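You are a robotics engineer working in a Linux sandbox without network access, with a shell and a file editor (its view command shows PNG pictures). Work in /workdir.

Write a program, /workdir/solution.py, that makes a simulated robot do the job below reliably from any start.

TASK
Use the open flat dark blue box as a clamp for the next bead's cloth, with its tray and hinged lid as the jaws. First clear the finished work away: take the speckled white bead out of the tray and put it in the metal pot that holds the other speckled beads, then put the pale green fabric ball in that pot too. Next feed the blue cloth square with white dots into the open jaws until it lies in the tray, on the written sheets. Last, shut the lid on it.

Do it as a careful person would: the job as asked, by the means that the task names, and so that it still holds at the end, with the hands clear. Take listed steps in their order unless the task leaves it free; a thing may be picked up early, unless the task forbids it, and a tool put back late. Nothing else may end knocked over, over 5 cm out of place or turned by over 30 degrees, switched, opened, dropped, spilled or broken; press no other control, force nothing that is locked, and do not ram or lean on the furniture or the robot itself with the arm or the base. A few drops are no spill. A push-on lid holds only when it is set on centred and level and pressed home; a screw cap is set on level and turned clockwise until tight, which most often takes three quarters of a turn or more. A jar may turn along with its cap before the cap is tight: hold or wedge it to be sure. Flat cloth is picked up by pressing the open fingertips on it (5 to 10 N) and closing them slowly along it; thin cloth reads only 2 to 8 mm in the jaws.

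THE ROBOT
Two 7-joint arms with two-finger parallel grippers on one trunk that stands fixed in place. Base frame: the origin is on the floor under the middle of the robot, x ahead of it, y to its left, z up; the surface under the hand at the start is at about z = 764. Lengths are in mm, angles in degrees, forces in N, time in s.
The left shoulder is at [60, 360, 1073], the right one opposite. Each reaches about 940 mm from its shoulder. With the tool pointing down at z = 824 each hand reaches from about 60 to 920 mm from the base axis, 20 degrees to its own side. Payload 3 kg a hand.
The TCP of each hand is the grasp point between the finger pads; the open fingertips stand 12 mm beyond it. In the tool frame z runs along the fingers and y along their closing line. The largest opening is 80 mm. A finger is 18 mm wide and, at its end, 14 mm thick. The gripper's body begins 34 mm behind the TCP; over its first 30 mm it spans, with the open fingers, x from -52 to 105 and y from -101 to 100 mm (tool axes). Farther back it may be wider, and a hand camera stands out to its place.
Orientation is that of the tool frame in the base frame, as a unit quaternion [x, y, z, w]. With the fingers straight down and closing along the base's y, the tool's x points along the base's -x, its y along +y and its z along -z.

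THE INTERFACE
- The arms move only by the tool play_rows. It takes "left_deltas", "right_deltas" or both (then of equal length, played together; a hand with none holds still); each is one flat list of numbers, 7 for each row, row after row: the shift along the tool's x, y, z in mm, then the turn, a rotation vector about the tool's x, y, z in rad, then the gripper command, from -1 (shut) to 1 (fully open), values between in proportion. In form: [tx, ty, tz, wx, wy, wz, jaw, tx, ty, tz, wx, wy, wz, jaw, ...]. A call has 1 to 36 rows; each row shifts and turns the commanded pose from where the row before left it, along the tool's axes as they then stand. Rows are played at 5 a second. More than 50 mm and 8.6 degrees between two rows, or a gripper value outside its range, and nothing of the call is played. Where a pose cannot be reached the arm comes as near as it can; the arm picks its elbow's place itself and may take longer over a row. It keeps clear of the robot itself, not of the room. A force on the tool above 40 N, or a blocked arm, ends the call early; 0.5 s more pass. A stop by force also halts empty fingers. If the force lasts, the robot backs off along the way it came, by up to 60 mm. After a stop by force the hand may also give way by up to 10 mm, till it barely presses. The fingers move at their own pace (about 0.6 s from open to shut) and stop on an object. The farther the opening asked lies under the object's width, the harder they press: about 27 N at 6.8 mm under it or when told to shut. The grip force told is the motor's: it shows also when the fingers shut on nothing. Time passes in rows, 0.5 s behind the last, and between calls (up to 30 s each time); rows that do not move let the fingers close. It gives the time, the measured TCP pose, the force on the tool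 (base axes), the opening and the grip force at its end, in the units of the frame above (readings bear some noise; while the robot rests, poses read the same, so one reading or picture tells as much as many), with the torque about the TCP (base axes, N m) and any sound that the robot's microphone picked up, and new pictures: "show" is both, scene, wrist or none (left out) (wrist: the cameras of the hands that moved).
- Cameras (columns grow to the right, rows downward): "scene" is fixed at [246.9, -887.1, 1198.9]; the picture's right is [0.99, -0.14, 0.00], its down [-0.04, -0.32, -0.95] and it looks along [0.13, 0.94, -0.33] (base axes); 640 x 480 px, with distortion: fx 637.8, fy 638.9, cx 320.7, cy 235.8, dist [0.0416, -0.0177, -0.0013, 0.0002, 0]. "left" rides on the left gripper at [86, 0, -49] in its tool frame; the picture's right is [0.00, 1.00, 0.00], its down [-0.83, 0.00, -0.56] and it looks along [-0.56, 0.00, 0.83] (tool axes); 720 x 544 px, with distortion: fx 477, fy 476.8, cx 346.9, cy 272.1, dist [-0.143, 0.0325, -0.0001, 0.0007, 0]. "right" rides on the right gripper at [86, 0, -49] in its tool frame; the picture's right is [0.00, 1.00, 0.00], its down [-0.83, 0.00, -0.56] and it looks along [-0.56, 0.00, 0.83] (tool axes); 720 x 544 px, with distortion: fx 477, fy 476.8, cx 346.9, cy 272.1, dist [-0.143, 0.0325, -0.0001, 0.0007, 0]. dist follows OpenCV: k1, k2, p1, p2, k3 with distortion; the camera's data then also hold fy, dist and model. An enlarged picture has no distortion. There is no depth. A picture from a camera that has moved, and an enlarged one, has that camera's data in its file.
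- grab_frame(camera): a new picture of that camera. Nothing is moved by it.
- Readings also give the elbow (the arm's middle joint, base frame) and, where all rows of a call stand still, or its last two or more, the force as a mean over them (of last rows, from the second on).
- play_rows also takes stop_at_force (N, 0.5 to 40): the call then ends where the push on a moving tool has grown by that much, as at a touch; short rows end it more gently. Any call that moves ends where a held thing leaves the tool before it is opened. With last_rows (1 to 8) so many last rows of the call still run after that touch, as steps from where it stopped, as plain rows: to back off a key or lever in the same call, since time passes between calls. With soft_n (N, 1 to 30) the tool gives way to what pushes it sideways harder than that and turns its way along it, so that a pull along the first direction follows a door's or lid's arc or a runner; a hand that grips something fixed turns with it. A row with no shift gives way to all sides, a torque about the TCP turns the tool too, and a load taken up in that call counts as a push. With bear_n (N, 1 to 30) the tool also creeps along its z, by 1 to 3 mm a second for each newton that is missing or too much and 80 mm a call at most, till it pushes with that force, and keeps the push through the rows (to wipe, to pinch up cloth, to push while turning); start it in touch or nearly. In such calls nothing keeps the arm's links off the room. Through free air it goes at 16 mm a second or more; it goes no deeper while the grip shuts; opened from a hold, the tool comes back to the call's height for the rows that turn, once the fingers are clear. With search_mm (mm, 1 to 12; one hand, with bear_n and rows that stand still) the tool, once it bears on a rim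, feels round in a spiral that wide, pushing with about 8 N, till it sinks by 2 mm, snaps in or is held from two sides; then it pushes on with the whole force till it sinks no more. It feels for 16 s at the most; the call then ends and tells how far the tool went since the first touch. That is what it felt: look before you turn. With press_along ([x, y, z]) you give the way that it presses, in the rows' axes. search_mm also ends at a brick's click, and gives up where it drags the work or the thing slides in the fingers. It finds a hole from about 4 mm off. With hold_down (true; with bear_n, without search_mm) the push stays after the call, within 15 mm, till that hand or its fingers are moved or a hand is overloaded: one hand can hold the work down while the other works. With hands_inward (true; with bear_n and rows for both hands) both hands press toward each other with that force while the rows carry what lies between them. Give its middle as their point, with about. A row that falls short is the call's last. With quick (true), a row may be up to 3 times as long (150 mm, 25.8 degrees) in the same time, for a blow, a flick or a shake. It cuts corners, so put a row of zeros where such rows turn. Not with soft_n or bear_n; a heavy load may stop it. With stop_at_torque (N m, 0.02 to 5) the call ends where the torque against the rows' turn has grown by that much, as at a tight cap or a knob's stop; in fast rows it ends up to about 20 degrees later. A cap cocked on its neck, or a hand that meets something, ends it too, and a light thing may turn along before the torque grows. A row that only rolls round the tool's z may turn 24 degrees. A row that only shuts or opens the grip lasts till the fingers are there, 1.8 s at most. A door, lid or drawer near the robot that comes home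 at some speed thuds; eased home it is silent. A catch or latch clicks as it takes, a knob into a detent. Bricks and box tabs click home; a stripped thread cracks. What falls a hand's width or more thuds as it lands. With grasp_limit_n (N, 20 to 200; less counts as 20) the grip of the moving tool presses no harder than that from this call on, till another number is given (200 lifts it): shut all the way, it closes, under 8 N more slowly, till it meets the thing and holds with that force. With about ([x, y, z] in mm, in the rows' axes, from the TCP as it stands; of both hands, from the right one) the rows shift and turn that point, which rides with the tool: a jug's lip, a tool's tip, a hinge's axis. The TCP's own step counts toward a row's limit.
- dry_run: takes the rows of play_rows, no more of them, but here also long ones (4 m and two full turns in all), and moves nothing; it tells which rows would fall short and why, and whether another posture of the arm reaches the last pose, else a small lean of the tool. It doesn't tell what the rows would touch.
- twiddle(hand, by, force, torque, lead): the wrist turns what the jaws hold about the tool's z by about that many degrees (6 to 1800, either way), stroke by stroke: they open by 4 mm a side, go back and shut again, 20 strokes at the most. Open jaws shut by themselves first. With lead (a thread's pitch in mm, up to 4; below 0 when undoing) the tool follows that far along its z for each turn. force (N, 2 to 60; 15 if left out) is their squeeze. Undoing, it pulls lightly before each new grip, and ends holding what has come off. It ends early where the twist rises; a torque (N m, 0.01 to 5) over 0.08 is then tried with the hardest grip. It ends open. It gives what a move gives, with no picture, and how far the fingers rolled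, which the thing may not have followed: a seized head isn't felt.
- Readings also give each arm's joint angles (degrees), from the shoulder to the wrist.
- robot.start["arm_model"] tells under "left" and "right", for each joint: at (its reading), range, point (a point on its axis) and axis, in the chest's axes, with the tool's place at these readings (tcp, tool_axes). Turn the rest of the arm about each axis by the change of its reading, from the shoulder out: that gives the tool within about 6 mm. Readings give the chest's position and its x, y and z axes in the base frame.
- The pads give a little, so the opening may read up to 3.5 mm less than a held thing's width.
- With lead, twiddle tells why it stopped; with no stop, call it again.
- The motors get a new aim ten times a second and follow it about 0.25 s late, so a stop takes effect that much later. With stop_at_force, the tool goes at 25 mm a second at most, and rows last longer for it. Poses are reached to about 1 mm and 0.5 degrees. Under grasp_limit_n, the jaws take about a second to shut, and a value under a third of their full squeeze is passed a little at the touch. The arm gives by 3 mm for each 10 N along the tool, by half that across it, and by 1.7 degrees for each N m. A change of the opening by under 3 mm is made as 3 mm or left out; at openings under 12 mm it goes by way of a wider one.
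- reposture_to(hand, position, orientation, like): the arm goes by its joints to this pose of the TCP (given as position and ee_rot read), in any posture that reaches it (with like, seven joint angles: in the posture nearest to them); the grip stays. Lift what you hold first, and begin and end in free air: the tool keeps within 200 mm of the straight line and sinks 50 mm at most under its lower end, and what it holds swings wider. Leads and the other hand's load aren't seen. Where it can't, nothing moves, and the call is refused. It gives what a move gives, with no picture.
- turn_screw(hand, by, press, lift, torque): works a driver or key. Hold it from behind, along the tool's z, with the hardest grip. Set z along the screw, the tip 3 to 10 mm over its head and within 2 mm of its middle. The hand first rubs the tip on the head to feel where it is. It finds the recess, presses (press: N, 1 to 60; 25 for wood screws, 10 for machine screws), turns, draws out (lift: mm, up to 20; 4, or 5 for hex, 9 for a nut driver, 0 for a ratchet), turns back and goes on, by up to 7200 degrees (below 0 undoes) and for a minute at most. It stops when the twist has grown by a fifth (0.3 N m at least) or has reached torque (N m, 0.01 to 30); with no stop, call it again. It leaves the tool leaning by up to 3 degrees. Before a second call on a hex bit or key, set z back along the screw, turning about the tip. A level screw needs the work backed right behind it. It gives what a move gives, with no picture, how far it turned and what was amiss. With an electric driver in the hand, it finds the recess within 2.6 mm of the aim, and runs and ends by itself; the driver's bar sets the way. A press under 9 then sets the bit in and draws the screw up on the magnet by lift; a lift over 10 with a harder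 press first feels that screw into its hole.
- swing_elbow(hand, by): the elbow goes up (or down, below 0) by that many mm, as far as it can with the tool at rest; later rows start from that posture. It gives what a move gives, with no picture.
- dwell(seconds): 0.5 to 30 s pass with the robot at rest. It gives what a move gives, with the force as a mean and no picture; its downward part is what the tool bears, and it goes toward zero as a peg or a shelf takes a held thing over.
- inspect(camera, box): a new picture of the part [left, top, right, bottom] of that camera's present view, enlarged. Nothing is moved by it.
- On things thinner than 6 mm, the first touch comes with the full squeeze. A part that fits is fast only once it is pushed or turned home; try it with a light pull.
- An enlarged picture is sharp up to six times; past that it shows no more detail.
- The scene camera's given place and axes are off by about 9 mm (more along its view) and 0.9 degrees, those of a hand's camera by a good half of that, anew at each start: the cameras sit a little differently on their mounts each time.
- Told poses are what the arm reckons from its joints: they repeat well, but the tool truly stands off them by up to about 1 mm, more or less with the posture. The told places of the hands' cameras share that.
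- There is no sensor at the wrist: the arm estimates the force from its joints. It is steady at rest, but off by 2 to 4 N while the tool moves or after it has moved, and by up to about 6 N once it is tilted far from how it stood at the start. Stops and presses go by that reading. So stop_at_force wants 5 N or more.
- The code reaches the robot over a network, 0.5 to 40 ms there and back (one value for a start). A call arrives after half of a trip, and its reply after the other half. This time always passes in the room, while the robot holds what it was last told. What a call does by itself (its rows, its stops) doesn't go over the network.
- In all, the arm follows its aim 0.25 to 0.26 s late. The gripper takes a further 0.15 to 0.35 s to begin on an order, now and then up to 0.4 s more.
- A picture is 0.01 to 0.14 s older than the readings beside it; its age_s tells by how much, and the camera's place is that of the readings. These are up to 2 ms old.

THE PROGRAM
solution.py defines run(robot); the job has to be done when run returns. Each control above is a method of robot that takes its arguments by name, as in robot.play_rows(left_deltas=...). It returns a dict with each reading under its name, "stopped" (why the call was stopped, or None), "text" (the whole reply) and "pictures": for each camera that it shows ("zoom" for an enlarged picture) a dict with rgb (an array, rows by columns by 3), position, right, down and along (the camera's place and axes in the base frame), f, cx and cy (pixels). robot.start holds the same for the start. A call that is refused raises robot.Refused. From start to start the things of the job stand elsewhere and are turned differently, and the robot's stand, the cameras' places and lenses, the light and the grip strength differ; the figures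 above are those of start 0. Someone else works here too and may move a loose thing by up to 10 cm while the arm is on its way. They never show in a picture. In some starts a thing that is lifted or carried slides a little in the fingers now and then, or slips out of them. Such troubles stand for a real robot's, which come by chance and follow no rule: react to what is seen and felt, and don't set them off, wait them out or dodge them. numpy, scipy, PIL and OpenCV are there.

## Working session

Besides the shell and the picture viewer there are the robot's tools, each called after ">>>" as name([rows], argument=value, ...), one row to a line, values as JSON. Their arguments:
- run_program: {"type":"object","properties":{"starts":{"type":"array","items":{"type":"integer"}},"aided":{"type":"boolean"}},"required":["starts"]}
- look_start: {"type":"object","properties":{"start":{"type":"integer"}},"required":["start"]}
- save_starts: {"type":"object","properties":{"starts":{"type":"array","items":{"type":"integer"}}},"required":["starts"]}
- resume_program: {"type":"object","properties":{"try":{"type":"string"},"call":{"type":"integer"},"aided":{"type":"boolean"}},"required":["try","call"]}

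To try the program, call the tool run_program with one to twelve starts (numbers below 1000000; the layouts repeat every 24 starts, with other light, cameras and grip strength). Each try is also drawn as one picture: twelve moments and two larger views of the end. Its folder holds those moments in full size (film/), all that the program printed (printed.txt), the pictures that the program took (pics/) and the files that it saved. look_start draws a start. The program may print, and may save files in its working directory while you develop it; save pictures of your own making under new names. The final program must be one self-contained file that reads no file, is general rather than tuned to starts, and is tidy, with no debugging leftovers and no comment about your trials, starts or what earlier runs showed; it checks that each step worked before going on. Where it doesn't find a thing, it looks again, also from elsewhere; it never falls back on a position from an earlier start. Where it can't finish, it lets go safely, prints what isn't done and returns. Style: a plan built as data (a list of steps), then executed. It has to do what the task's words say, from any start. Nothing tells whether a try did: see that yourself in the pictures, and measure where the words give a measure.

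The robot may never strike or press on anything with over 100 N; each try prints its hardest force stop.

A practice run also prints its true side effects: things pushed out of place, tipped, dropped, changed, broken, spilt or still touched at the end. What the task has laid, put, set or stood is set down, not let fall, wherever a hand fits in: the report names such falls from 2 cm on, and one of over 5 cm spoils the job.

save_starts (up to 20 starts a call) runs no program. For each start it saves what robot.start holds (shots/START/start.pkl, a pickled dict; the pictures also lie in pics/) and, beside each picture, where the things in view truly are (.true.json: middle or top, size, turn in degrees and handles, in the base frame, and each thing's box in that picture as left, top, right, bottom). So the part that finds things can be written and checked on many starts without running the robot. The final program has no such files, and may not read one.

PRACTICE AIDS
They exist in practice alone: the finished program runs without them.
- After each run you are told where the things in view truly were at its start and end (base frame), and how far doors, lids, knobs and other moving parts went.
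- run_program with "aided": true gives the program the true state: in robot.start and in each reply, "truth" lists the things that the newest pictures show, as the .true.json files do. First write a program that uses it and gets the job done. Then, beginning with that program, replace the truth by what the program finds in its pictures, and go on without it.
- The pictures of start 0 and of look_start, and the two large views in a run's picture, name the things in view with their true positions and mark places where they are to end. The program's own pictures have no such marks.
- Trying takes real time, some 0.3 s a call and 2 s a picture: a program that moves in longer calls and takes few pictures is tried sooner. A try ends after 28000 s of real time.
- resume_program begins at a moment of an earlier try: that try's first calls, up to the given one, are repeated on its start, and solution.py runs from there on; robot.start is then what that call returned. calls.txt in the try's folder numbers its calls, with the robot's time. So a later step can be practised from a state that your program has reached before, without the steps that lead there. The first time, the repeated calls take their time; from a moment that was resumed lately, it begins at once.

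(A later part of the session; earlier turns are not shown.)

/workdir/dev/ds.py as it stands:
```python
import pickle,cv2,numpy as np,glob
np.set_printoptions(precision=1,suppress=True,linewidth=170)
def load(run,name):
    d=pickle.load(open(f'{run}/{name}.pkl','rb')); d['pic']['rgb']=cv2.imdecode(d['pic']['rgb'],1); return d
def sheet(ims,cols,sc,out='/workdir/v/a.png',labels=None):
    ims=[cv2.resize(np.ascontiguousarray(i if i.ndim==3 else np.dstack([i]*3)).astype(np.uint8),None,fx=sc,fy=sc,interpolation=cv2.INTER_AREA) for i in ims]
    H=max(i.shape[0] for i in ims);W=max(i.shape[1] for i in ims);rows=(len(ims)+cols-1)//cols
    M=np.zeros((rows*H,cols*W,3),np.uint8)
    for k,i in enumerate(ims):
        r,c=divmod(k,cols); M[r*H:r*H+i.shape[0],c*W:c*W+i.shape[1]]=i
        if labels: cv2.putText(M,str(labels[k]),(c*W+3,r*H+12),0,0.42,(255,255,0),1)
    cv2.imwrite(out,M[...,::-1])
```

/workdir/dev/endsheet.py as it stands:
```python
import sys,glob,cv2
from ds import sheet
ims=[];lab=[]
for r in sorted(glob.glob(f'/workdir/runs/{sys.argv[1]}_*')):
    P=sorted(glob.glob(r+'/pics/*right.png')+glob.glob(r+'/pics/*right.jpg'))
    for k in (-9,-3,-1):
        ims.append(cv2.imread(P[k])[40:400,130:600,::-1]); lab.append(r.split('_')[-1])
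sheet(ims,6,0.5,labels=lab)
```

>>> run_program(starts=[533299,26664,53329,79994,106659,133324])

```text
start 533299: the program ran to its end; ended at 156 s after 91 calls; force stops 0; side effects: none; picture: runs/038_start533299/film.png
truly, at the start (base frame, mm): finished fabric bead middle [388.0, 191.0, 777.0], turned -91.0 degrees; pot of finished beads middle [303.0, -257.0, 790.0], turned -79.0 degrees; fabric ball middle [655.0, 80.0, 781.0], turned -90.0 degrees; patchwork square middle [370.0, 440.0, 760.0], its own corners [[311.0, 491.0, 760.0], [319.0, 381.0, 760.0], [429.0, 389.0, 760.0], [421.0, 499.0, 760.0]], 100% lying open; flat box for recipe sheets middle [410.0, 220.0, 766.0], turned -90.0 degrees; lid of the recipe box middle [502.0, 220.0, 837.0], turned to 110.0 degrees (shut 0.0, open 110.0); stray fabric scrap middle [634.0, 41.0, 766.0], its own corners [[628.0, 55.0, 766.0], [627.0, 33.0, 766.0], [639.0, 32.0, 766.0], [640.0, 43.0, 766.0]], 100% lying open; leather thimble middle [666.0, 25.0, 772.0], turned -82.0 degrees; fabric scrap middle [680.0, -26.0, 766.0], its own corners [[677.0, -21.0, 766.0], [675.0, -31.0, 766.0], [682.0, -34.0, 766.0], [685.0, -20.0, 767.0]], 100% lying open; fabric scrap middle [681.0, -19.0, 766.0], its own corners [[677.0, -18.0, 766.0], [677.0, -22.0, 766.0], [686.0, -20.0, 766.0], [682.0, -15.0, 766.0]], 100% lying open; fabric scrap middle [685.0, -31.0, 766.0], its own corners [[683.0, -27.0, 767.0], [681.0, -35.0, 766.0], [687.0, -36.0, 766.0], [689.0, -27.0, 766.0]], 100% lying open; sewing box lid middle [642.0, -231.0, 813.0], turned to -0.0 degrees (shut 0.0, open 93.0); fabric scrap middle [688.0, -14.0, 766.0], its own corners [[685.0, -10.0, 766.0], [685.0, -19.0, 766.0],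 [690.0, -18.0, 766.0], [692.0, -9.0, 766.0]], 100% lying open; fabric scrap middle [695.0, -24.0, 766.0], its own corners [[686.0, -19.0, 767.0], [684.0, -28.0, 766.0], [703.0, -29.0, 766.0], [709.0, -20.0, 766.0]], 100% lying open; fabric scrap middle [698.0, -36.0, 766.0], its own corners [[692.0, -31.0, 766.0], [699.0, -40.0, 766.0], [702.0, -41.0, 766.0], [700.0, -33.0, 766.0]], 100% lying open; fabric scrap middle [699.0, -31.0, 766.0], its own corners [[694.0, -28.0, 766.0], [694.0, -35.0, 766.0], [704.0, -35.0, 766.0], [705.0, -27.0, 766.0]], 100% lying open
truly, at the end (base frame, mm): finished fabric bead middle [288.0, -267.0, 795.0], turned -86.0 degrees; pot of finished beads middle [303.0, -257.0, 790.0], turned -79.0 degrees; fabric ball middle [316.0, -264.0, 801.0], turned -142.0 degrees; patchwork square middle [412.0, 220.0, 766.0], its own corners [[356.0, 271.0, 765.0], [371.0, 165.0, 765.0], [459.0, 172.0, 765.0], [466.0, 272.0, 765.0]], 94% lying open; flat box for recipe sheets middle [410.0, 220.0, 766.0], turned -90.0 degrees; lid of the recipe box middle [409.0, 220.0, 773.0], turned to -0.0 degrees (shut 0.0, open 110.0); recipe sheet middle [410.0, 220.0, 764.0], its own corners [[351.0, 284.0, 764.0], [354.0, 154.0, 764.0], [469.0, 156.0, 764.0], [466.0, 286.0, 764.0]], 100% lying open; recipe sheet middle [410.0, 220.0, 764.0], its own corners [[354.0, 286.0, 764.0], [351.0, 156.0, 764.0], [466.0, 154.0, 764.0], [469.0, 284.0, 764.0]], 100% lying open; frosted craft mat middle [685.0, 150.0, 765.0], turned -90.0 degrees; stray fabric scrap middle [634.0, 41.0, 766.0], its own corners [[628.0, 55.0, 766.0], [627.0, 33.0, 766.0], [639.0, 32.0, 766.0], [640.0, 43.0, 766.0]], 100% lying open; stray fabric scrap middle [710.0, 126.0, 766.0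], its own corners [[699.0, 131.0, 766.0], [696.0, 125.0, 766.0], [728.0, 120.0, 766.0], [717.0, 129.0, 766.0]], 100% lying open; leather thimble middle [666.0, 25.0, 772.0], turned -82.0 degrees; long darning needle middle [762.0, 299.0, 817.0], turned 56.0 degrees; thread spool middle [757.0, 169.0, 791.0], turned 134.0 degrees; stray fabric scrap middle [733.0, 59.0, 766.0], its own corners [[727.0, 60.0, 766.0], [732.0, 54.0, 766.0], [739.0, 57.0, 767.0], [736.0, 67.0, 766.0]], 100% lying open; fabric scrap middle [702.0, 13.0, 766.0], its own corners [[699.0, 20.0, 766.0], [698.0, 8.0, 766.0], [708.0, 10.0, 766.0], [708.0, 10.0, 766.0]], 100% lying open
truly, parts that move: lid of the recipe box turns from 0 (shut) to 110 (open) degrees: 110 at the start, -0 to 110 on the way, -0 at the end; sewing box lid turns from 0 (shut) to 93 (open) degrees: -0 at the start, -0 to -0 on the way, -0 at the end; bail of the pot of finished beads turns from 0 (shut) to 165 (open) degrees: -0 at the start, -0 to -0 on the way, -0 at the end; top drawer of the notions chest slides from 0 (shut) to 140 (open) mm: 0 at the start, 0 to 0 on the way, 0 at the end; second drawer of the notions chest slides from 0 (shut) to 140 (open) mm: 0 at the start, 0 to 0 on the way, 0 at the end; third drawer of the notions chest slides from 0 (shut) to 140 (open) mm: 0 at the start, 0 to 0 on the way, 0 at the end; bail of the small aluminium pot turns from 0 (shut) to 165 (open) degrees: -0 at the start, -0 to -0 on the way, -0 at the end; bottom drawer of the notions chest slides from 0 (shut) to 140 (open) mm: 0 at the start, 0 to 0 on the way, 0 at the end
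The job is done.

start 26664: the program ran to its end; ended at 140 s after 78 calls; force stops 0; side effects: none; picture: runs/038_start26664/film.png
truly, at the start (base frame, mm): finished fabric bead middle [388.0, 141.0, 777.0], turned -91.0 degrees; pot of finished beads middle [271.0, -281.0, 790.0], turned -91.0 degrees; fabric ball middle [655.0, 31.0, 781.0], turned -90.0 degrees; patchwork square middle [370.0, 390.0, 760.0], its own corners [[311.0, 441.0, 760.0], [319.0, 331.0, 760.0], [429.0, 339.0, 760.0], [421.0, 449.0, 760.0]], 100% lying open; flat box for recipe sheets middle [410.0, 170.0, 766.0], turned -90.0 degrees; lid of the recipe box middle [502.0, 170.0, 837.0], turned to 110.0 degrees (shut 0.0, open 110.0); recipe sheet middle [410.0, 170.0, 764.0], its own corners [[351.0, 234.0, 764.0], [354.0, 104.0, 764.0], [469.0, 106.0, 764.0], [466.0, 236.0, 764.0]], 100% lying open; recipe sheet middle [410.0, 170.0, 764.0], its own corners [[354.0, 236.0, 764.0], [351.0, 106.0, 764.0], [466.0, 104.0, 764.0], [469.0, 234.0, 764.0]], 100% lying open; stray fabric scrap middle [634.0, -9.0, 766.0], its own corners [[628.0, 5.0, 766.0], [627.0, -17.0, 766.0], [639.0, -18.0, 766.0], [640.0, -7.0, 766.0]], 100% lying open; glass-headed pin middle [761.0, 283.0, 809.0], turned -47.0 degrees; long darning needle middle [762.0, 249.0, 817.0], turned 56.0 degrees; leather thimble middle [666.0, -25.0, 772.0], turned -82.0 degrees; bail of the pot of finished beads middle [270.0, -332.0, 822.0], turned to -0.0 degrees (shut 0.0, open 165.0); fabric scrap middle [680.0, -76.0, 766.0], its own corners [[677.0, -71.0, 766.0], [675.0, -81.0, 766.0], [682.0, -84.0, 766.0], [685.0, -70.0, 767.0]], 100% lying open; fabric scrap middle [681.0, -69.0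, 766.0], its own corners [[677.0, -68.0, 766.0], [677.0, -72.0, 766.0], [686.0, -69.0, 766.0], [682.0, -65.0, 766.0]], 100% lying open; fabric scrap middle [685.0, -81.0, 766.0], its own corners [[683.0, -77.0, 767.0], [681.0, -85.0, 766.0], [687.0, -86.0, 766.0], [689.0, -77.0, 766.0]], 100% lying open
truly, at the end (base frame, mm): finished fabric bead middle [266.0, -300.0, 791.0], turned -83.0 degrees; pot of finished beads middle [271.0, -281.0, 790.0], turned -91.0 degrees; fabric ball middle [288.0, -275.0, 802.0], turned -168.0 degrees; patchwork square middle [412.0, 170.0, 766.0], its own corners [[355.0, 220.0, 765.0], [372.0, 114.0, 765.0], [458.0, 121.0, 765.0], [464.0, 224.0, 765.0]], 93% lying open; flat box for recipe sheets middle [410.0, 170.0, 766.0], turned -90.0 degrees; lid of the recipe box middle [409.0, 170.0, 773.0], turned to -0.0 degrees (shut 0.0, open 110.0); recipe sheet middle [410.0, 169.0, 764.0], its own corners [[351.0, 233.0, 764.0], [355.0, 103.0, 764.0], [470.0, 106.0, 764.0], [466.0, 236.0, 764.0]], 100% lying open; recipe sheet middle [410.0, 170.0, 764.0], its own corners [[353.0, 236.0, 764.0], [352.0, 106.0, 764.0], [467.0, 105.0, 764.0], [468.0, 235.0, 764.0]], 100% lying open; frosted craft mat middle [685.0, 101.0, 765.0], turned -90.0 degrees; stray fabric scrap middle [634.0, -9.0, 766.0], its own corners [[628.0, 5.0, 766.0], [627.0, -17.0, 766.0], [639.0, -18.0, 766.0], [640.0, -7.0, 766.0]], 100% lying open; stray fabric scrap middle [710.0, 76.0, 766.0], its own corners [[699.0, 81.0, 766.0], [696.0, 75.0, 766.0], [728.0, 70.0, 766.0], [717.0, 80.0, 766.0]], 100% lying open; leather thimble middle [666.0, -25.0, 772.0], turned -82.0 degrees; long darning needle middle [762.0, 249.0, 817.0], turned 56.0 degrees; thread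 spool middle [757.0, 119.0, 791.0], turned 134.0 degrees; stray fabric scrap middle [733.0, 9.0, 766.0], its own corners [[727.0, 11.0, 766.0], [732.0, 4.0, 766.0], [739.0, 7.0, 767.0], [735.0, 17.0, 766.0]], 100% lying open; fabric scrap middle [702.0, -37.0, 766.0], its own corners [[699.0, -30.0, 766.0], [698.0, -42.0, 766.0], [708.0, -40.0, 766.0], [708.0, -40.0, 766.0]], 100% lying open
truly, parts that move: lid of the recipe box turns from 0 (shut) to 110 (open) degrees: 110 at the start, -0 to 110 on the way, -0 at the end; bail of the pot of finished beads turns from 0 (shut) to 165 (open) degrees: -0 at the start, -0 to -0 on the way, -0 at the end; sewing box lid turns from 0 (shut) to 93 (open) degrees: -0 at the start, -0 to -0 on the way, -0 at the end; top drawer of the notions chest slides from 0 (shut) to 140 (open) mm: 0 at the start, 0 to 0 on the way, 0 at the end; second drawer of the notions chest slides from 0 (shut) to 140 (open) mm: 0 at the start, 0 to 0 on the way, 0 at the end; bail of the small aluminium pot turns from 0 (shut) to 165 (open) degrees: -0 at the start, -0 to -0 on the way, -0 at the end; third drawer of the notions chest slides from 0 (shut) to 140 (open) mm: 0 at the start, 0 to 0 on the way, 0 at the end; craft scale tare button slides from 0 (shut) to 2 (open) mm: -0 at the start, -0 to -0 on the way, -0 at the end
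The job is done.

start 53329: the program ran to its end; ended at 139 s after 79 calls; force stops 0; side effects: none; picture: runs/038_start53329/film.png
truly, at the start (base frame, mm): finished fabric bead middle [388.0, 41.0, 777.0], turned -91.0 degrees; pot of finished beads middle [333.0, -426.0, 790.0], turned 64.0 degrees; fabric ball middle [655.0, -70.0, 781.0], turned -90.0 degrees; patchwork square middle [370.0, 290.0, 760.0], its own corners [[311.0, 341.0, 760.0], [319.0, 231.0, 760.0], [429.0, 239.0, 760.0], [421.0, 349.0, 760.0]], 100% lying open; flat box for recipe sheets middle [410.0, 70.0, 766.0], turned -90.0 degrees; lid of the recipe box middle [502.0, 70.0, 837.0], turned to 110.0 degrees (shut 0.0, open 110.0); sewing box lid middle [641.0, -381.0, 813.0], turned to -0.0 degrees (shut 0.0, open 93.0); sewing box middle [642.0, -381.0, 785.0], turned -91.0 degrees; bail of the small aluminium pot middle [775.0, -256.0, 828.0], turned to -0.0 degrees (shut 0.0, open 165.0); bail of the pot of finished beads middle [355.0, -381.0, 822.0], turned to -0.0 degrees (shut 0.0, open 165.0); fabric scrap middle [680.0, -176.0, 766.0], its own corners [[677.0, -171.0, 766.0], [675.0, -181.0, 766.0], [682.0, -184.0, 766.0], [685.0, -170.0, 767.0]], 100% lying open; fabric scrap middle [685.0, -181.0, 766.0], its own corners [[683.0, -177.0, 767.0], [681.0, -185.0, 766.0], [687.0, -186.0, 766.0], [689.0, -177.0, 766.0]], 100% lying open; fabric scrap middle [681.0, -169.0, 766.0], its own corners [[677.0, -168.0, 766.0], [677.0, -172.0, 766.0], [686.0, -170.0, 766.0], [682.0, -165.0, 766.0]], 100% lying open; fabric scrap middle [698.0, -186.0, 766.0], its own corners [[692.0, -181.0, 766.0], [699.0, -190.0, 766.0], [702.0, -191.0, 766.0], [700.0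, -183.0, 766.0]], 100% lying open; fabric scrap middle [699.0, -181.0, 766.0], its own corners [[694.0, -178.0, 766.0], [694.0, -185.0, 766.0], [704.0, -185.0, 766.0], [705.0, -177.0, 766.0]], 100% lying open; fabric scrap middle [695.0, -174.0, 766.0], its own corners [[686.0, -169.0, 767.0], [684.0, -178.0, 766.0], [703.0, -179.0, 766.0], [709.0, -170.0, 766.0]], 100% lying open
truly, at the end (base frame, mm): finished fabric bead middle [321.0, -443.0, 795.0], turned -157.0 degrees; pot of finished beads middle [333.0, -426.0, 790.0], turned 64.0 degrees; fabric ball middle [350.0, -428.0, 801.0], turned 163.0 degrees; patchwork square middle [413.0, 69.0, 766.0], its own corners [[358.0, 120.0, 765.0], [369.0, 13.0, 765.0], [458.0, 17.0, 765.0], [468.0, 121.0, 765.0]], 94% lying open; flat box for recipe sheets middle [411.0, 70.0, 766.0], turned -90.0 degrees; lid of the recipe box middle [409.0, 70.0, 773.0], turned to -0.0 degrees (shut 0.0, open 110.0); recipe sheet middle [411.0, 69.0, 764.0], its own corners [[352.0, 132.0, 764.0], [355.0, 3.0, 764.0], [470.0, 5.0, 764.0], [467.0, 135.0, 764.0]], 100% lying open; recipe sheet middle [411.0, 70.0, 764.0], its own corners [[354.0, 135.0, 764.0], [353.0, 5.0, 764.0], [468.0, 4.0, 764.0], [469.0, 134.0, 764.0]], 100% lying open; frosted craft mat middle [684.0, 0.0, 765.0], turned -90.0 degrees; stray fabric scrap middle [634.0, -109.0, 766.0], its own corners [[628.0, -95.0, 766.0], [627.0, -117.0, 766.0], [639.0, -118.0, 766.0], [640.0, -107.0, 766.0]], 100% lying open; stray fabric scrap middle [710.0, -24.0, 766.0], its own corners [[699.0, -19.0, 766.0], [696.0, -25.0, 766.0], [728.0, -30.0, 766.0], [717.0, -21.0, 766.0]], 100% lying open; leather thimble middle [666.0, -125.0, 772.0], turned -82.0 degrees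; long darning needle middle [762.0, 149.0, 817.0], turned 56.0 degrees; thread spool middle [757.0, 19.0, 791.0], turned 134.0 degrees; stray fabric scrap middle [733.0, -91.0, 766.0], its own corners [[727.0, -90.0, 766.0], [732.0, -96.0, 766.0], [739.0, -93.0, 767.0], [735.0, -83.0, 766.0]], 100% lying open; fabric scrap middle [702.0, -137.0, 766.0], its own corners [[698.0, -130.0, 766.0], [698.0, -142.0, 766.0], [708.0, -140.0, 766.0], [708.0, -140.0, 766.0]], 100% lying open
truly, parts that move: lid of the recipe box turns from 0 (shut) to 110 (open) degrees: 110 at the start, -0 to 110 on the way, -0 at the end; sewing box lid turns from 0 (shut) to 93 (open) degrees: -0 at the start, -0 to -0 on the way, -0 at the end; bail of the small aluminium pot turns from 0 (shut) to 165 (open) degrees: -0 at the start, -0 to -0 on the way, -0 at the end; bail of the pot of finished beads turns from 0 (shut) to 165 (open) degrees: -0 at the start, -0 to -0 on the way, -0 at the end; craft scale tare button slides from 0 (shut) to 2 (open) mm: -0 at the start, -0 to -0 on the way, -0 at the end
The job is done.

start 79994: the program ran to its end; ended at 133 s after 78 calls; force stops 0; side effects: none; picture: runs/038_start79994/film.png
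truly, at the start (base frame, mm): finished fabric bead middle [388.0, 91.0, 777.0], turned -91.0 degrees; pot of finished beads middle [385.0, -292.0, 790.0], turned -155.0 degrees; fabric ball middle [655.0, -20.0, 781.0], turned -90.0 degrees; patchwork square middle [370.0, 340.0, 760.0], its own corners [[311.0, 391.0, 760.0], [319.0, 281.0, 760.0], [429.0, 289.0, 760.0], [421.0, 399.0, 760.0]], 100% lying open; flat box for recipe sheets middle [410.0, 120.0, 766.0], turned -90.0 degrees; lid of the recipe box middle [502.0, 120.0, 837.0], turned to 110.0 degrees (shut 0.0, open 110.0); sewing box lid middle [641.0, -331.0, 813.0], turned to -0.0 degrees (shut 0.0, open 93.0); fabric scrap middle [680.0, -126.0, 766.0], its own corners [[677.0, -121.0, 766.0], [675.0, -131.0, 766.0], [682.0, -134.0, 766.0], [685.0, -120.0, 767.0]], 100% lying open; stray fabric scrap middle [634.0, -59.0, 766.0], its own corners [[628.0, -45.0, 766.0], [627.0, -67.0, 766.0], [639.0, -68.0, 766.0], [640.0, -57.0, 766.0]], 100% lying open; fabric scrap middle [685.0, -131.0, 766.0], its own corners [[683.0, -127.0, 767.0], [681.0, -135.0, 766.0], [687.0, -136.0, 766.0], [689.0, -127.0, 766.0]], 100% lying open; fabric scrap middle [681.0, -119.0, 766.0], its own corners [[677.0, -118.0, 766.0], [677.0, -122.0, 766.0], [686.0, -120.0, 766.0], [682.0, -115.0, 766.0]], 100% lying open; leather thimble middle [666.0, -75.0, 772.0], turned -82.0 degrees; threaded needle middle [654.0, -28.0, 787.0], turned 83.0 degrees; bail of the small aluminium pot middle [775.0, -206.0, 828.0], turned to -0.0 degrees (shut 0.0, open 165.0); fabric scrap middle [688.0, -114.0, 766.0], its own corners [[685.0, -110.0, 766.0], [685.0, -119.0, 766.0], [690.0, -118.0, 766.0], [692.0, -109.0, 766.0]], 100%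 lying open; fabric scrap middle [698.0, -136.0, 766.0], its own corners [[692.0, -131.0, 766.0], [699.0, -140.0, 766.0], [702.0, -141.0, 766.0], [700.0, -133.0, 766.0]], 100% lying open
truly, at the end (base frame, mm): pot of finished beads middle [385.0, -292.0, 790.0], turned -155.0 degrees; fabric ball middle [369.0, -299.0, 799.0], turned -155.0 degrees; flat box for recipe sheets middle [411.0, 120.0, 766.0], turned -90.0 degrees; lid of the recipe box middle [409.0, 120.0, 773.0], turned to -0.0 degrees (shut 0.0, open 110.0); recipe sheet middle [410.0, 120.0, 764.0], its own corners [[352.0, 184.0, 764.0], [354.0, 54.0, 764.0], [469.0, 56.0, 764.0], [467.0, 186.0, 764.0]], 100% lying open; recipe sheet middle [411.0, 120.0, 764.0], its own corners [[354.0, 186.0, 764.0], [352.0, 56.0, 764.0], [467.0, 54.0, 764.0], [469.0, 184.0, 764.0]], 100% lying open; frosted craft mat middle [685.0, 50.0, 765.0], turned -90.0 degrees; stray fabric scrap middle [634.0, -59.0, 766.0], its own corners [[628.0, -45.0, 766.0], [627.0, -67.0, 766.0], [639.0, -68.0, 766.0], [640.0, -57.0, 766.0]], 100% lying open; stray fabric scrap middle [710.0, 26.0, 766.0], its own corners [[699.0, 31.0, 766.0], [696.0, 25.0, 766.0], [728.0, 20.0, 766.0], [717.0, 29.0, 766.0]], 100% lying open; leather thimble middle [666.0, -75.0, 772.0], turned -82.0 degrees; long darning needle middle [762.0, 199.0, 817.0], turned 56.0 degrees; thread spool middle [757.0, 69.0, 791.0], turned 134.0 degrees; stray fabric scrap middle [733.0, -41.0, 766.0], its own corners [[727.0, -40.0, 766.0], [732.0, -46.0, 766.0], [739.0, -43.0, 767.0], [735.0, -33.0, 766.0]], 100% lying open; pincushion middle [775.0, 218.0, 788.0], turned -90.0 degrees; stray fabric scrap middle [748.0, -20.0, 766.0], its own corners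 [[739.0, -15.0, 766.0], [739.0, -15.0, 766.0], [756.0, -31.0, 766.0], [749.0, -12.0, 766.0]], 100% lying open; stray fabric scrap middle [740.0, -38.0, 766.0], its own corners [[735.0, -34.0, 766.0], [737.0, -44.0, 766.0], [745.0, -42.0, 766.0], [742.0, -32.0, 766.0]], 100% lying open
truly, parts that move: lid of the recipe box turns from 0 (shut) to 110 (open) degrees: 110 at the start, -0 to 110 on the way, -0 at the end; sewing box lid turns from 0 (shut) to 93 (open) degrees: -0 at the start, -0 to -0 on the way, -0 at the end; bail of the small aluminium pot turns from 0 (shut) to 165 (open) degrees: -0 at the start, -0 to -0 on the way, -0 at the end; bail of the pot of finished beads turns from 0 (shut) to 165 (open) degrees: -0 at the start, -0 to -0 on the way, -0 at the end; top drawer of the notions chest slides from 0 (shut) to 140 (open) mm: 0 at the start, 0 to 0 on the way, 0 at the end; second drawer of the notions chest slides from 0 (shut) to 140 (open) mm: 0 at the start, 0 to 0 on the way, 0 at the end; third drawer of the notions chest slides from 0 (shut) to 140 (open) mm: 0 at the start, 0 to 0 on the way, 0 at the end; bottom drawer of the notions chest slides from 0 (shut) to 140 (open) mm: 0 at the start, 0 to 0 on the way, 0 at the end
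The job is done.

start 106659: the program ran to its end; ended at 133 s after 78 calls; force stops 0; side effects: none; picture: runs/038_start106659/film.png
truly, at the start (base frame, mm): finished fabric bead middle [388.0, 41.0, 777.0], turned -91.0 degrees; pot of finished beads middle [330.0, -231.0, 790.0], turned 144.0 degrees; fabric ball middle [655.0, -70.0, 781.0], turned -90.0 degrees; patchwork square middle [370.0, 290.0, 760.0], its own corners [[311.0, 341.0, 760.0], [319.0, 231.0, 760.0], [429.0, 239.0, 760.0], [421.0, 349.0, 760.0]], 100% lying open; flat box for recipe sheets middle [410.0, 70.0, 766.0], turned -90.0 degrees; lid of the recipe box middle [502.0, 70.0, 837.0], turned to 110.0 degrees (shut 0.0, open 110.0); glass-headed pin middle [761.0, 183.0, 809.0], turned -47.0 degrees; glass-headed pin middle [779.0, 191.0, 808.0], turned -99.0 degrees; long darning needle middle [762.0, 149.0, 817.0], turned 56.0 degrees; scrap bowl middle [740.0, 355.0, 782.0], turned -90.0 degrees; glass-headed pin middle [793.0, 178.0, 809.0], turned -150.0 degrees; glass-headed pin middle [781.0, 148.0, 809.0], turned 107.0 degrees; glass-headed pin middle [797.0, 159.0, 808.0], turned 159.0 degrees; pincushion middle [775.0, 168.0, 788.0], turned -90.0 degrees; lid middle [880.0, 330.0, 839.0], turned -90.0 degrees; stray fabric scrap middle [634.0, -109.0, 766.0], its own corners [[628.0, -95.0, 766.0], [627.0, -117.0, 766.0], [639.0, -118.0, 766.0], [640.0, -107.0, 766.0]], 100% lying open
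truly, at the end (base frame, mm): pot of finished beads middle [330.0, -231.0, 790.0], turned 144.0 degrees; fabric ball middle [310.0, -237.0, 801.0], turned 172.0 degrees; flat box for recipe sheets middle [411.0, 70.0, 766.0], turned -90.0 degrees; lid of the recipe box middle [409.0, 70.0, 773.0], turned to -0.0 degrees (shut 0.0, open 110.0); frosted craft mat middle [685.0, 0.0, 765.0], turned -90.0 degrees; stray fabric scrap middle [634.0, -109.0, 766.0], its own corners [[628.0, -95.0, 766.0], [627.0, -117.0, 766.0], [639.0, -118.0, 766.0], [640.0, -107.0, 766.0]], 100% lying open; stray fabric scrap middle [710.0, -24.0, 766.0], its own corners [[699.0, -19.0, 766.0], [696.0, -25.0, 766.0], [728.0, -30.0, 766.0], [717.0, -21.0, 766.0]], 100% lying open; bail of the pot of finished beads middle [289.0, -201.0, 822.0], turned to -0.0 degrees (shut 0.0, open 165.0); leather thimble middle [666.0, -125.0, 772.0], turned -82.0 degrees; long darning needle middle [762.0, 149.0, 817.0], turned 56.0 degrees; thread spool middle [757.0, 19.0, 791.0], turned 134.0 degrees; glass-headed pin middle [781.0, 148.0, 809.0], turned 107.0 degrees; stray fabric scrap middle [733.0, -91.0, 766.0], its own corners [[727.0, -90.0, 766.0], [732.0, -96.0, 766.0], [739.0, -93.0, 767.0], [735.0, -83.0, 766.0]], 100% lying open; glass-headed pin middle [779.0, 191.0, 808.0], turned -99.0 degrees; pincushion middle [775.0, 168.0, 788.0], turned -90.0 degrees; stray fabric scrap middle [748.0, -70.0, 766.0], its own corners [[739.0, -65.0, 766.0], [739.0, -65.0, 766.0], [756.0, -81.0, 766.0], [749.0, -62.0, 766.0]], 100% lying open
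truly, parts that move: lid of the recipe box turns from 0 (shut) to 110 (open) degrees: 110 at the start, -0 to 110 on the way, -0 at the end; bail of the small aluminium pot turns from 0 (shut) to 165 (open) degrees: -0 at the start, -0 to -0 on the way, -0 at the end; bail of the pot of finished beads turns from 0 (shut) to 165 (open) degrees: -0 at the start, -0 to -0 on the way, -0 at the end; sewing box lid turns from 0 (shut) to 93 (open) degrees: -0 at the start, -0 to -0 on the way, -0 at the end; craft scale tare button slides from 0 (shut) to 2 (open) mm: -0 at the start, -0 to -0 on the way, -0 at the end
The job is done.

start 133324: the program ran to its end; ended at 137 s after 78 calls; force stops 0; side effects: none; picture: runs/038_start133324/film.png
truly, at the start (base frame, mm): finished fabric bead middle [388.0, 41.0, 777.0], turned -91.0 degrees; pot of finished beads middle [306.0, -409.0, 790.0], turned 168.0 degrees; fabric ball middle [655.0, -69.0, 781.0], turned -90.0 degrees; patchwork square middle [370.0, 290.0, 760.0], its own corners [[311.0, 341.0, 760.0], [319.0, 231.0, 760.0], [429.0, 239.0, 760.0], [421.0, 349.0, 760.0]], 100% lying open; flat box for recipe sheets middle [410.0, 70.0, 766.0], turned -90.0 degrees; lid of the recipe box middle [502.0, 70.0, 837.0], turned to 110.0 degrees (shut 0.0, open 110.0); glass-headed pin middle [752.0, 166.0, 808.0], turned 4.0 degrees; threaded needle middle [654.0, -78.0, 787.0], turned 83.0 degrees; glass-headed pin middle [761.0, 183.0, 809.0], turned -47.0 degrees; stray fabric scrap middle [634.0, -109.0, 766.0], its own corners [[628.0, -95.0, 766.0], [627.0, -117.0, 766.0], [639.0, -118.0, 766.0], [640.0, -107.0, 766.0]], 100% lying open; recipe sheet middle [410.0,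 70.0, 764.0], its own corners [[351.0, 134.0, 764.0], [354.0, 4.0, 764.0], [469.0, 6.0, 764.0], [466.0, 136.0, 764.0]], 100% lying open; recipe sheet middle [410.0, 70.0, 764.0], its own corners [[354.0, 136.0, 764.0], [351.0, 6.0, 764.0], [466.0, 4.0, 764.0], [469.0, 134.0, 764.0]], 100% lying open; long darning needle middle [762.0, 149.0, 817.0], turned 56.0 degrees; leather thimble middle [666.0, -125.0, 772.0], turned -82.0 degrees; glass-headed pin middle [779.0, 191.0, 808.0], turned -99.0 degrees; glass-headed pin middle [781.0, 149.0, 809.0], turned 107.0 degrees
truly, at the end (base frame, mm): finished fabric bead middle [285.0, -401.0, 792.0], turned -137.0 degrees; pot of finished beads middle [306.0, -409.0, 790.0], turned 168.0 degrees; fabric ball middle [326.0, -416.0, 802.0], turned -39.0 degrees; flat box for recipe sheets middle [410.0, 70.0, 766.0], turned -90.0 degrees; lid of the recipe box middle [409.0, 70.0, 773.0], turned to -0.0 degrees (shut 0.0, open 110.0); recipe sheet middle [410.0, 70.0, 764.0], its own corners [[351.0, 134.0, 764.0], [354.0, 4.0, 764.0], [469.0, 6.0, 764.0], [466.0, 136.0, 764.0]], 100% lying open; recipe sheet middle [410.0, 70.0, 764.0], its own corners [[354.0, 136.0, 764.0], [352.0, 6.0, 764.0], [467.0, 4.0, 764.0], [469.0, 134.0, 764.0]], 100% lying open; frosted craft mat middle [685.0, 1.0, 765.0], turned -90.0 degrees; stray fabric scrap middle [634.0, -109.0, 766.0], its own corners [[628.0, -95.0, 766.0], [627.0, -117.0, 766.0], [639.0, -118.0, 766.0], [640.0, -107.0, 766.0]], 100% lying open; stray fabric scrap middle [710.0, -24.0, 766.0], its own corners [[699.0, -19.0, 766.0], [696.0, -25.0, 766.0], [728.0, -30.0, 766.0], [717.0, -20.0, 766.0]], 100% lying open; leather thimble middle [666.0, -125.0, 772.0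], turned -82.0 degrees; long darning needle middle [762.0, 149.0, 817.0], turned 56.0 degrees; thread spool middle [757.0, 19.0, 791.0], turned 134.0 degrees; glass-headed pin middle [781.0, 149.0, 809.0], turned 107.0 degrees; glass-headed pin middle [779.0, 191.0, 808.0], turned -99.0 degrees; stray fabric scrap middle [733.0, -91.0, 766.0], its own corners [[727.0, -89.0, 766.0], [732.0, -96.0, 766.0], [739.0, -93.0, 767.0], [735.0, -83.0, 766.0]], 100% lying open
truly, parts that move: lid of the recipe box turns from 0 (shut) to 110 (open) degrees: 110 at the start, -0 to 110 on the way, -0 at the end; bail of the pot of finished beads turns from 0 (shut) to 165 (open) degrees: -0 at the start, -0 to -0 on the way, -0 at the end; sewing box lid turns from 0 (shut) to 93 (open) degrees: -0 at the start, -0 to -0 on the way, -0 at the end; bail of the small aluminium pot turns from 0 (shut) to 165 (open) degrees: -0 at the start, -0 to -0 on the way, -0 at the end; top drawer of the notions chest slides from 0 (shut) to 140 (open) mm: 0 at the start, 0 to 0 on the way, 0 at the end
The job is done.
```

```bash
cd /workdir/dev && python endsheet.py 038
```

```text
(no output)
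```

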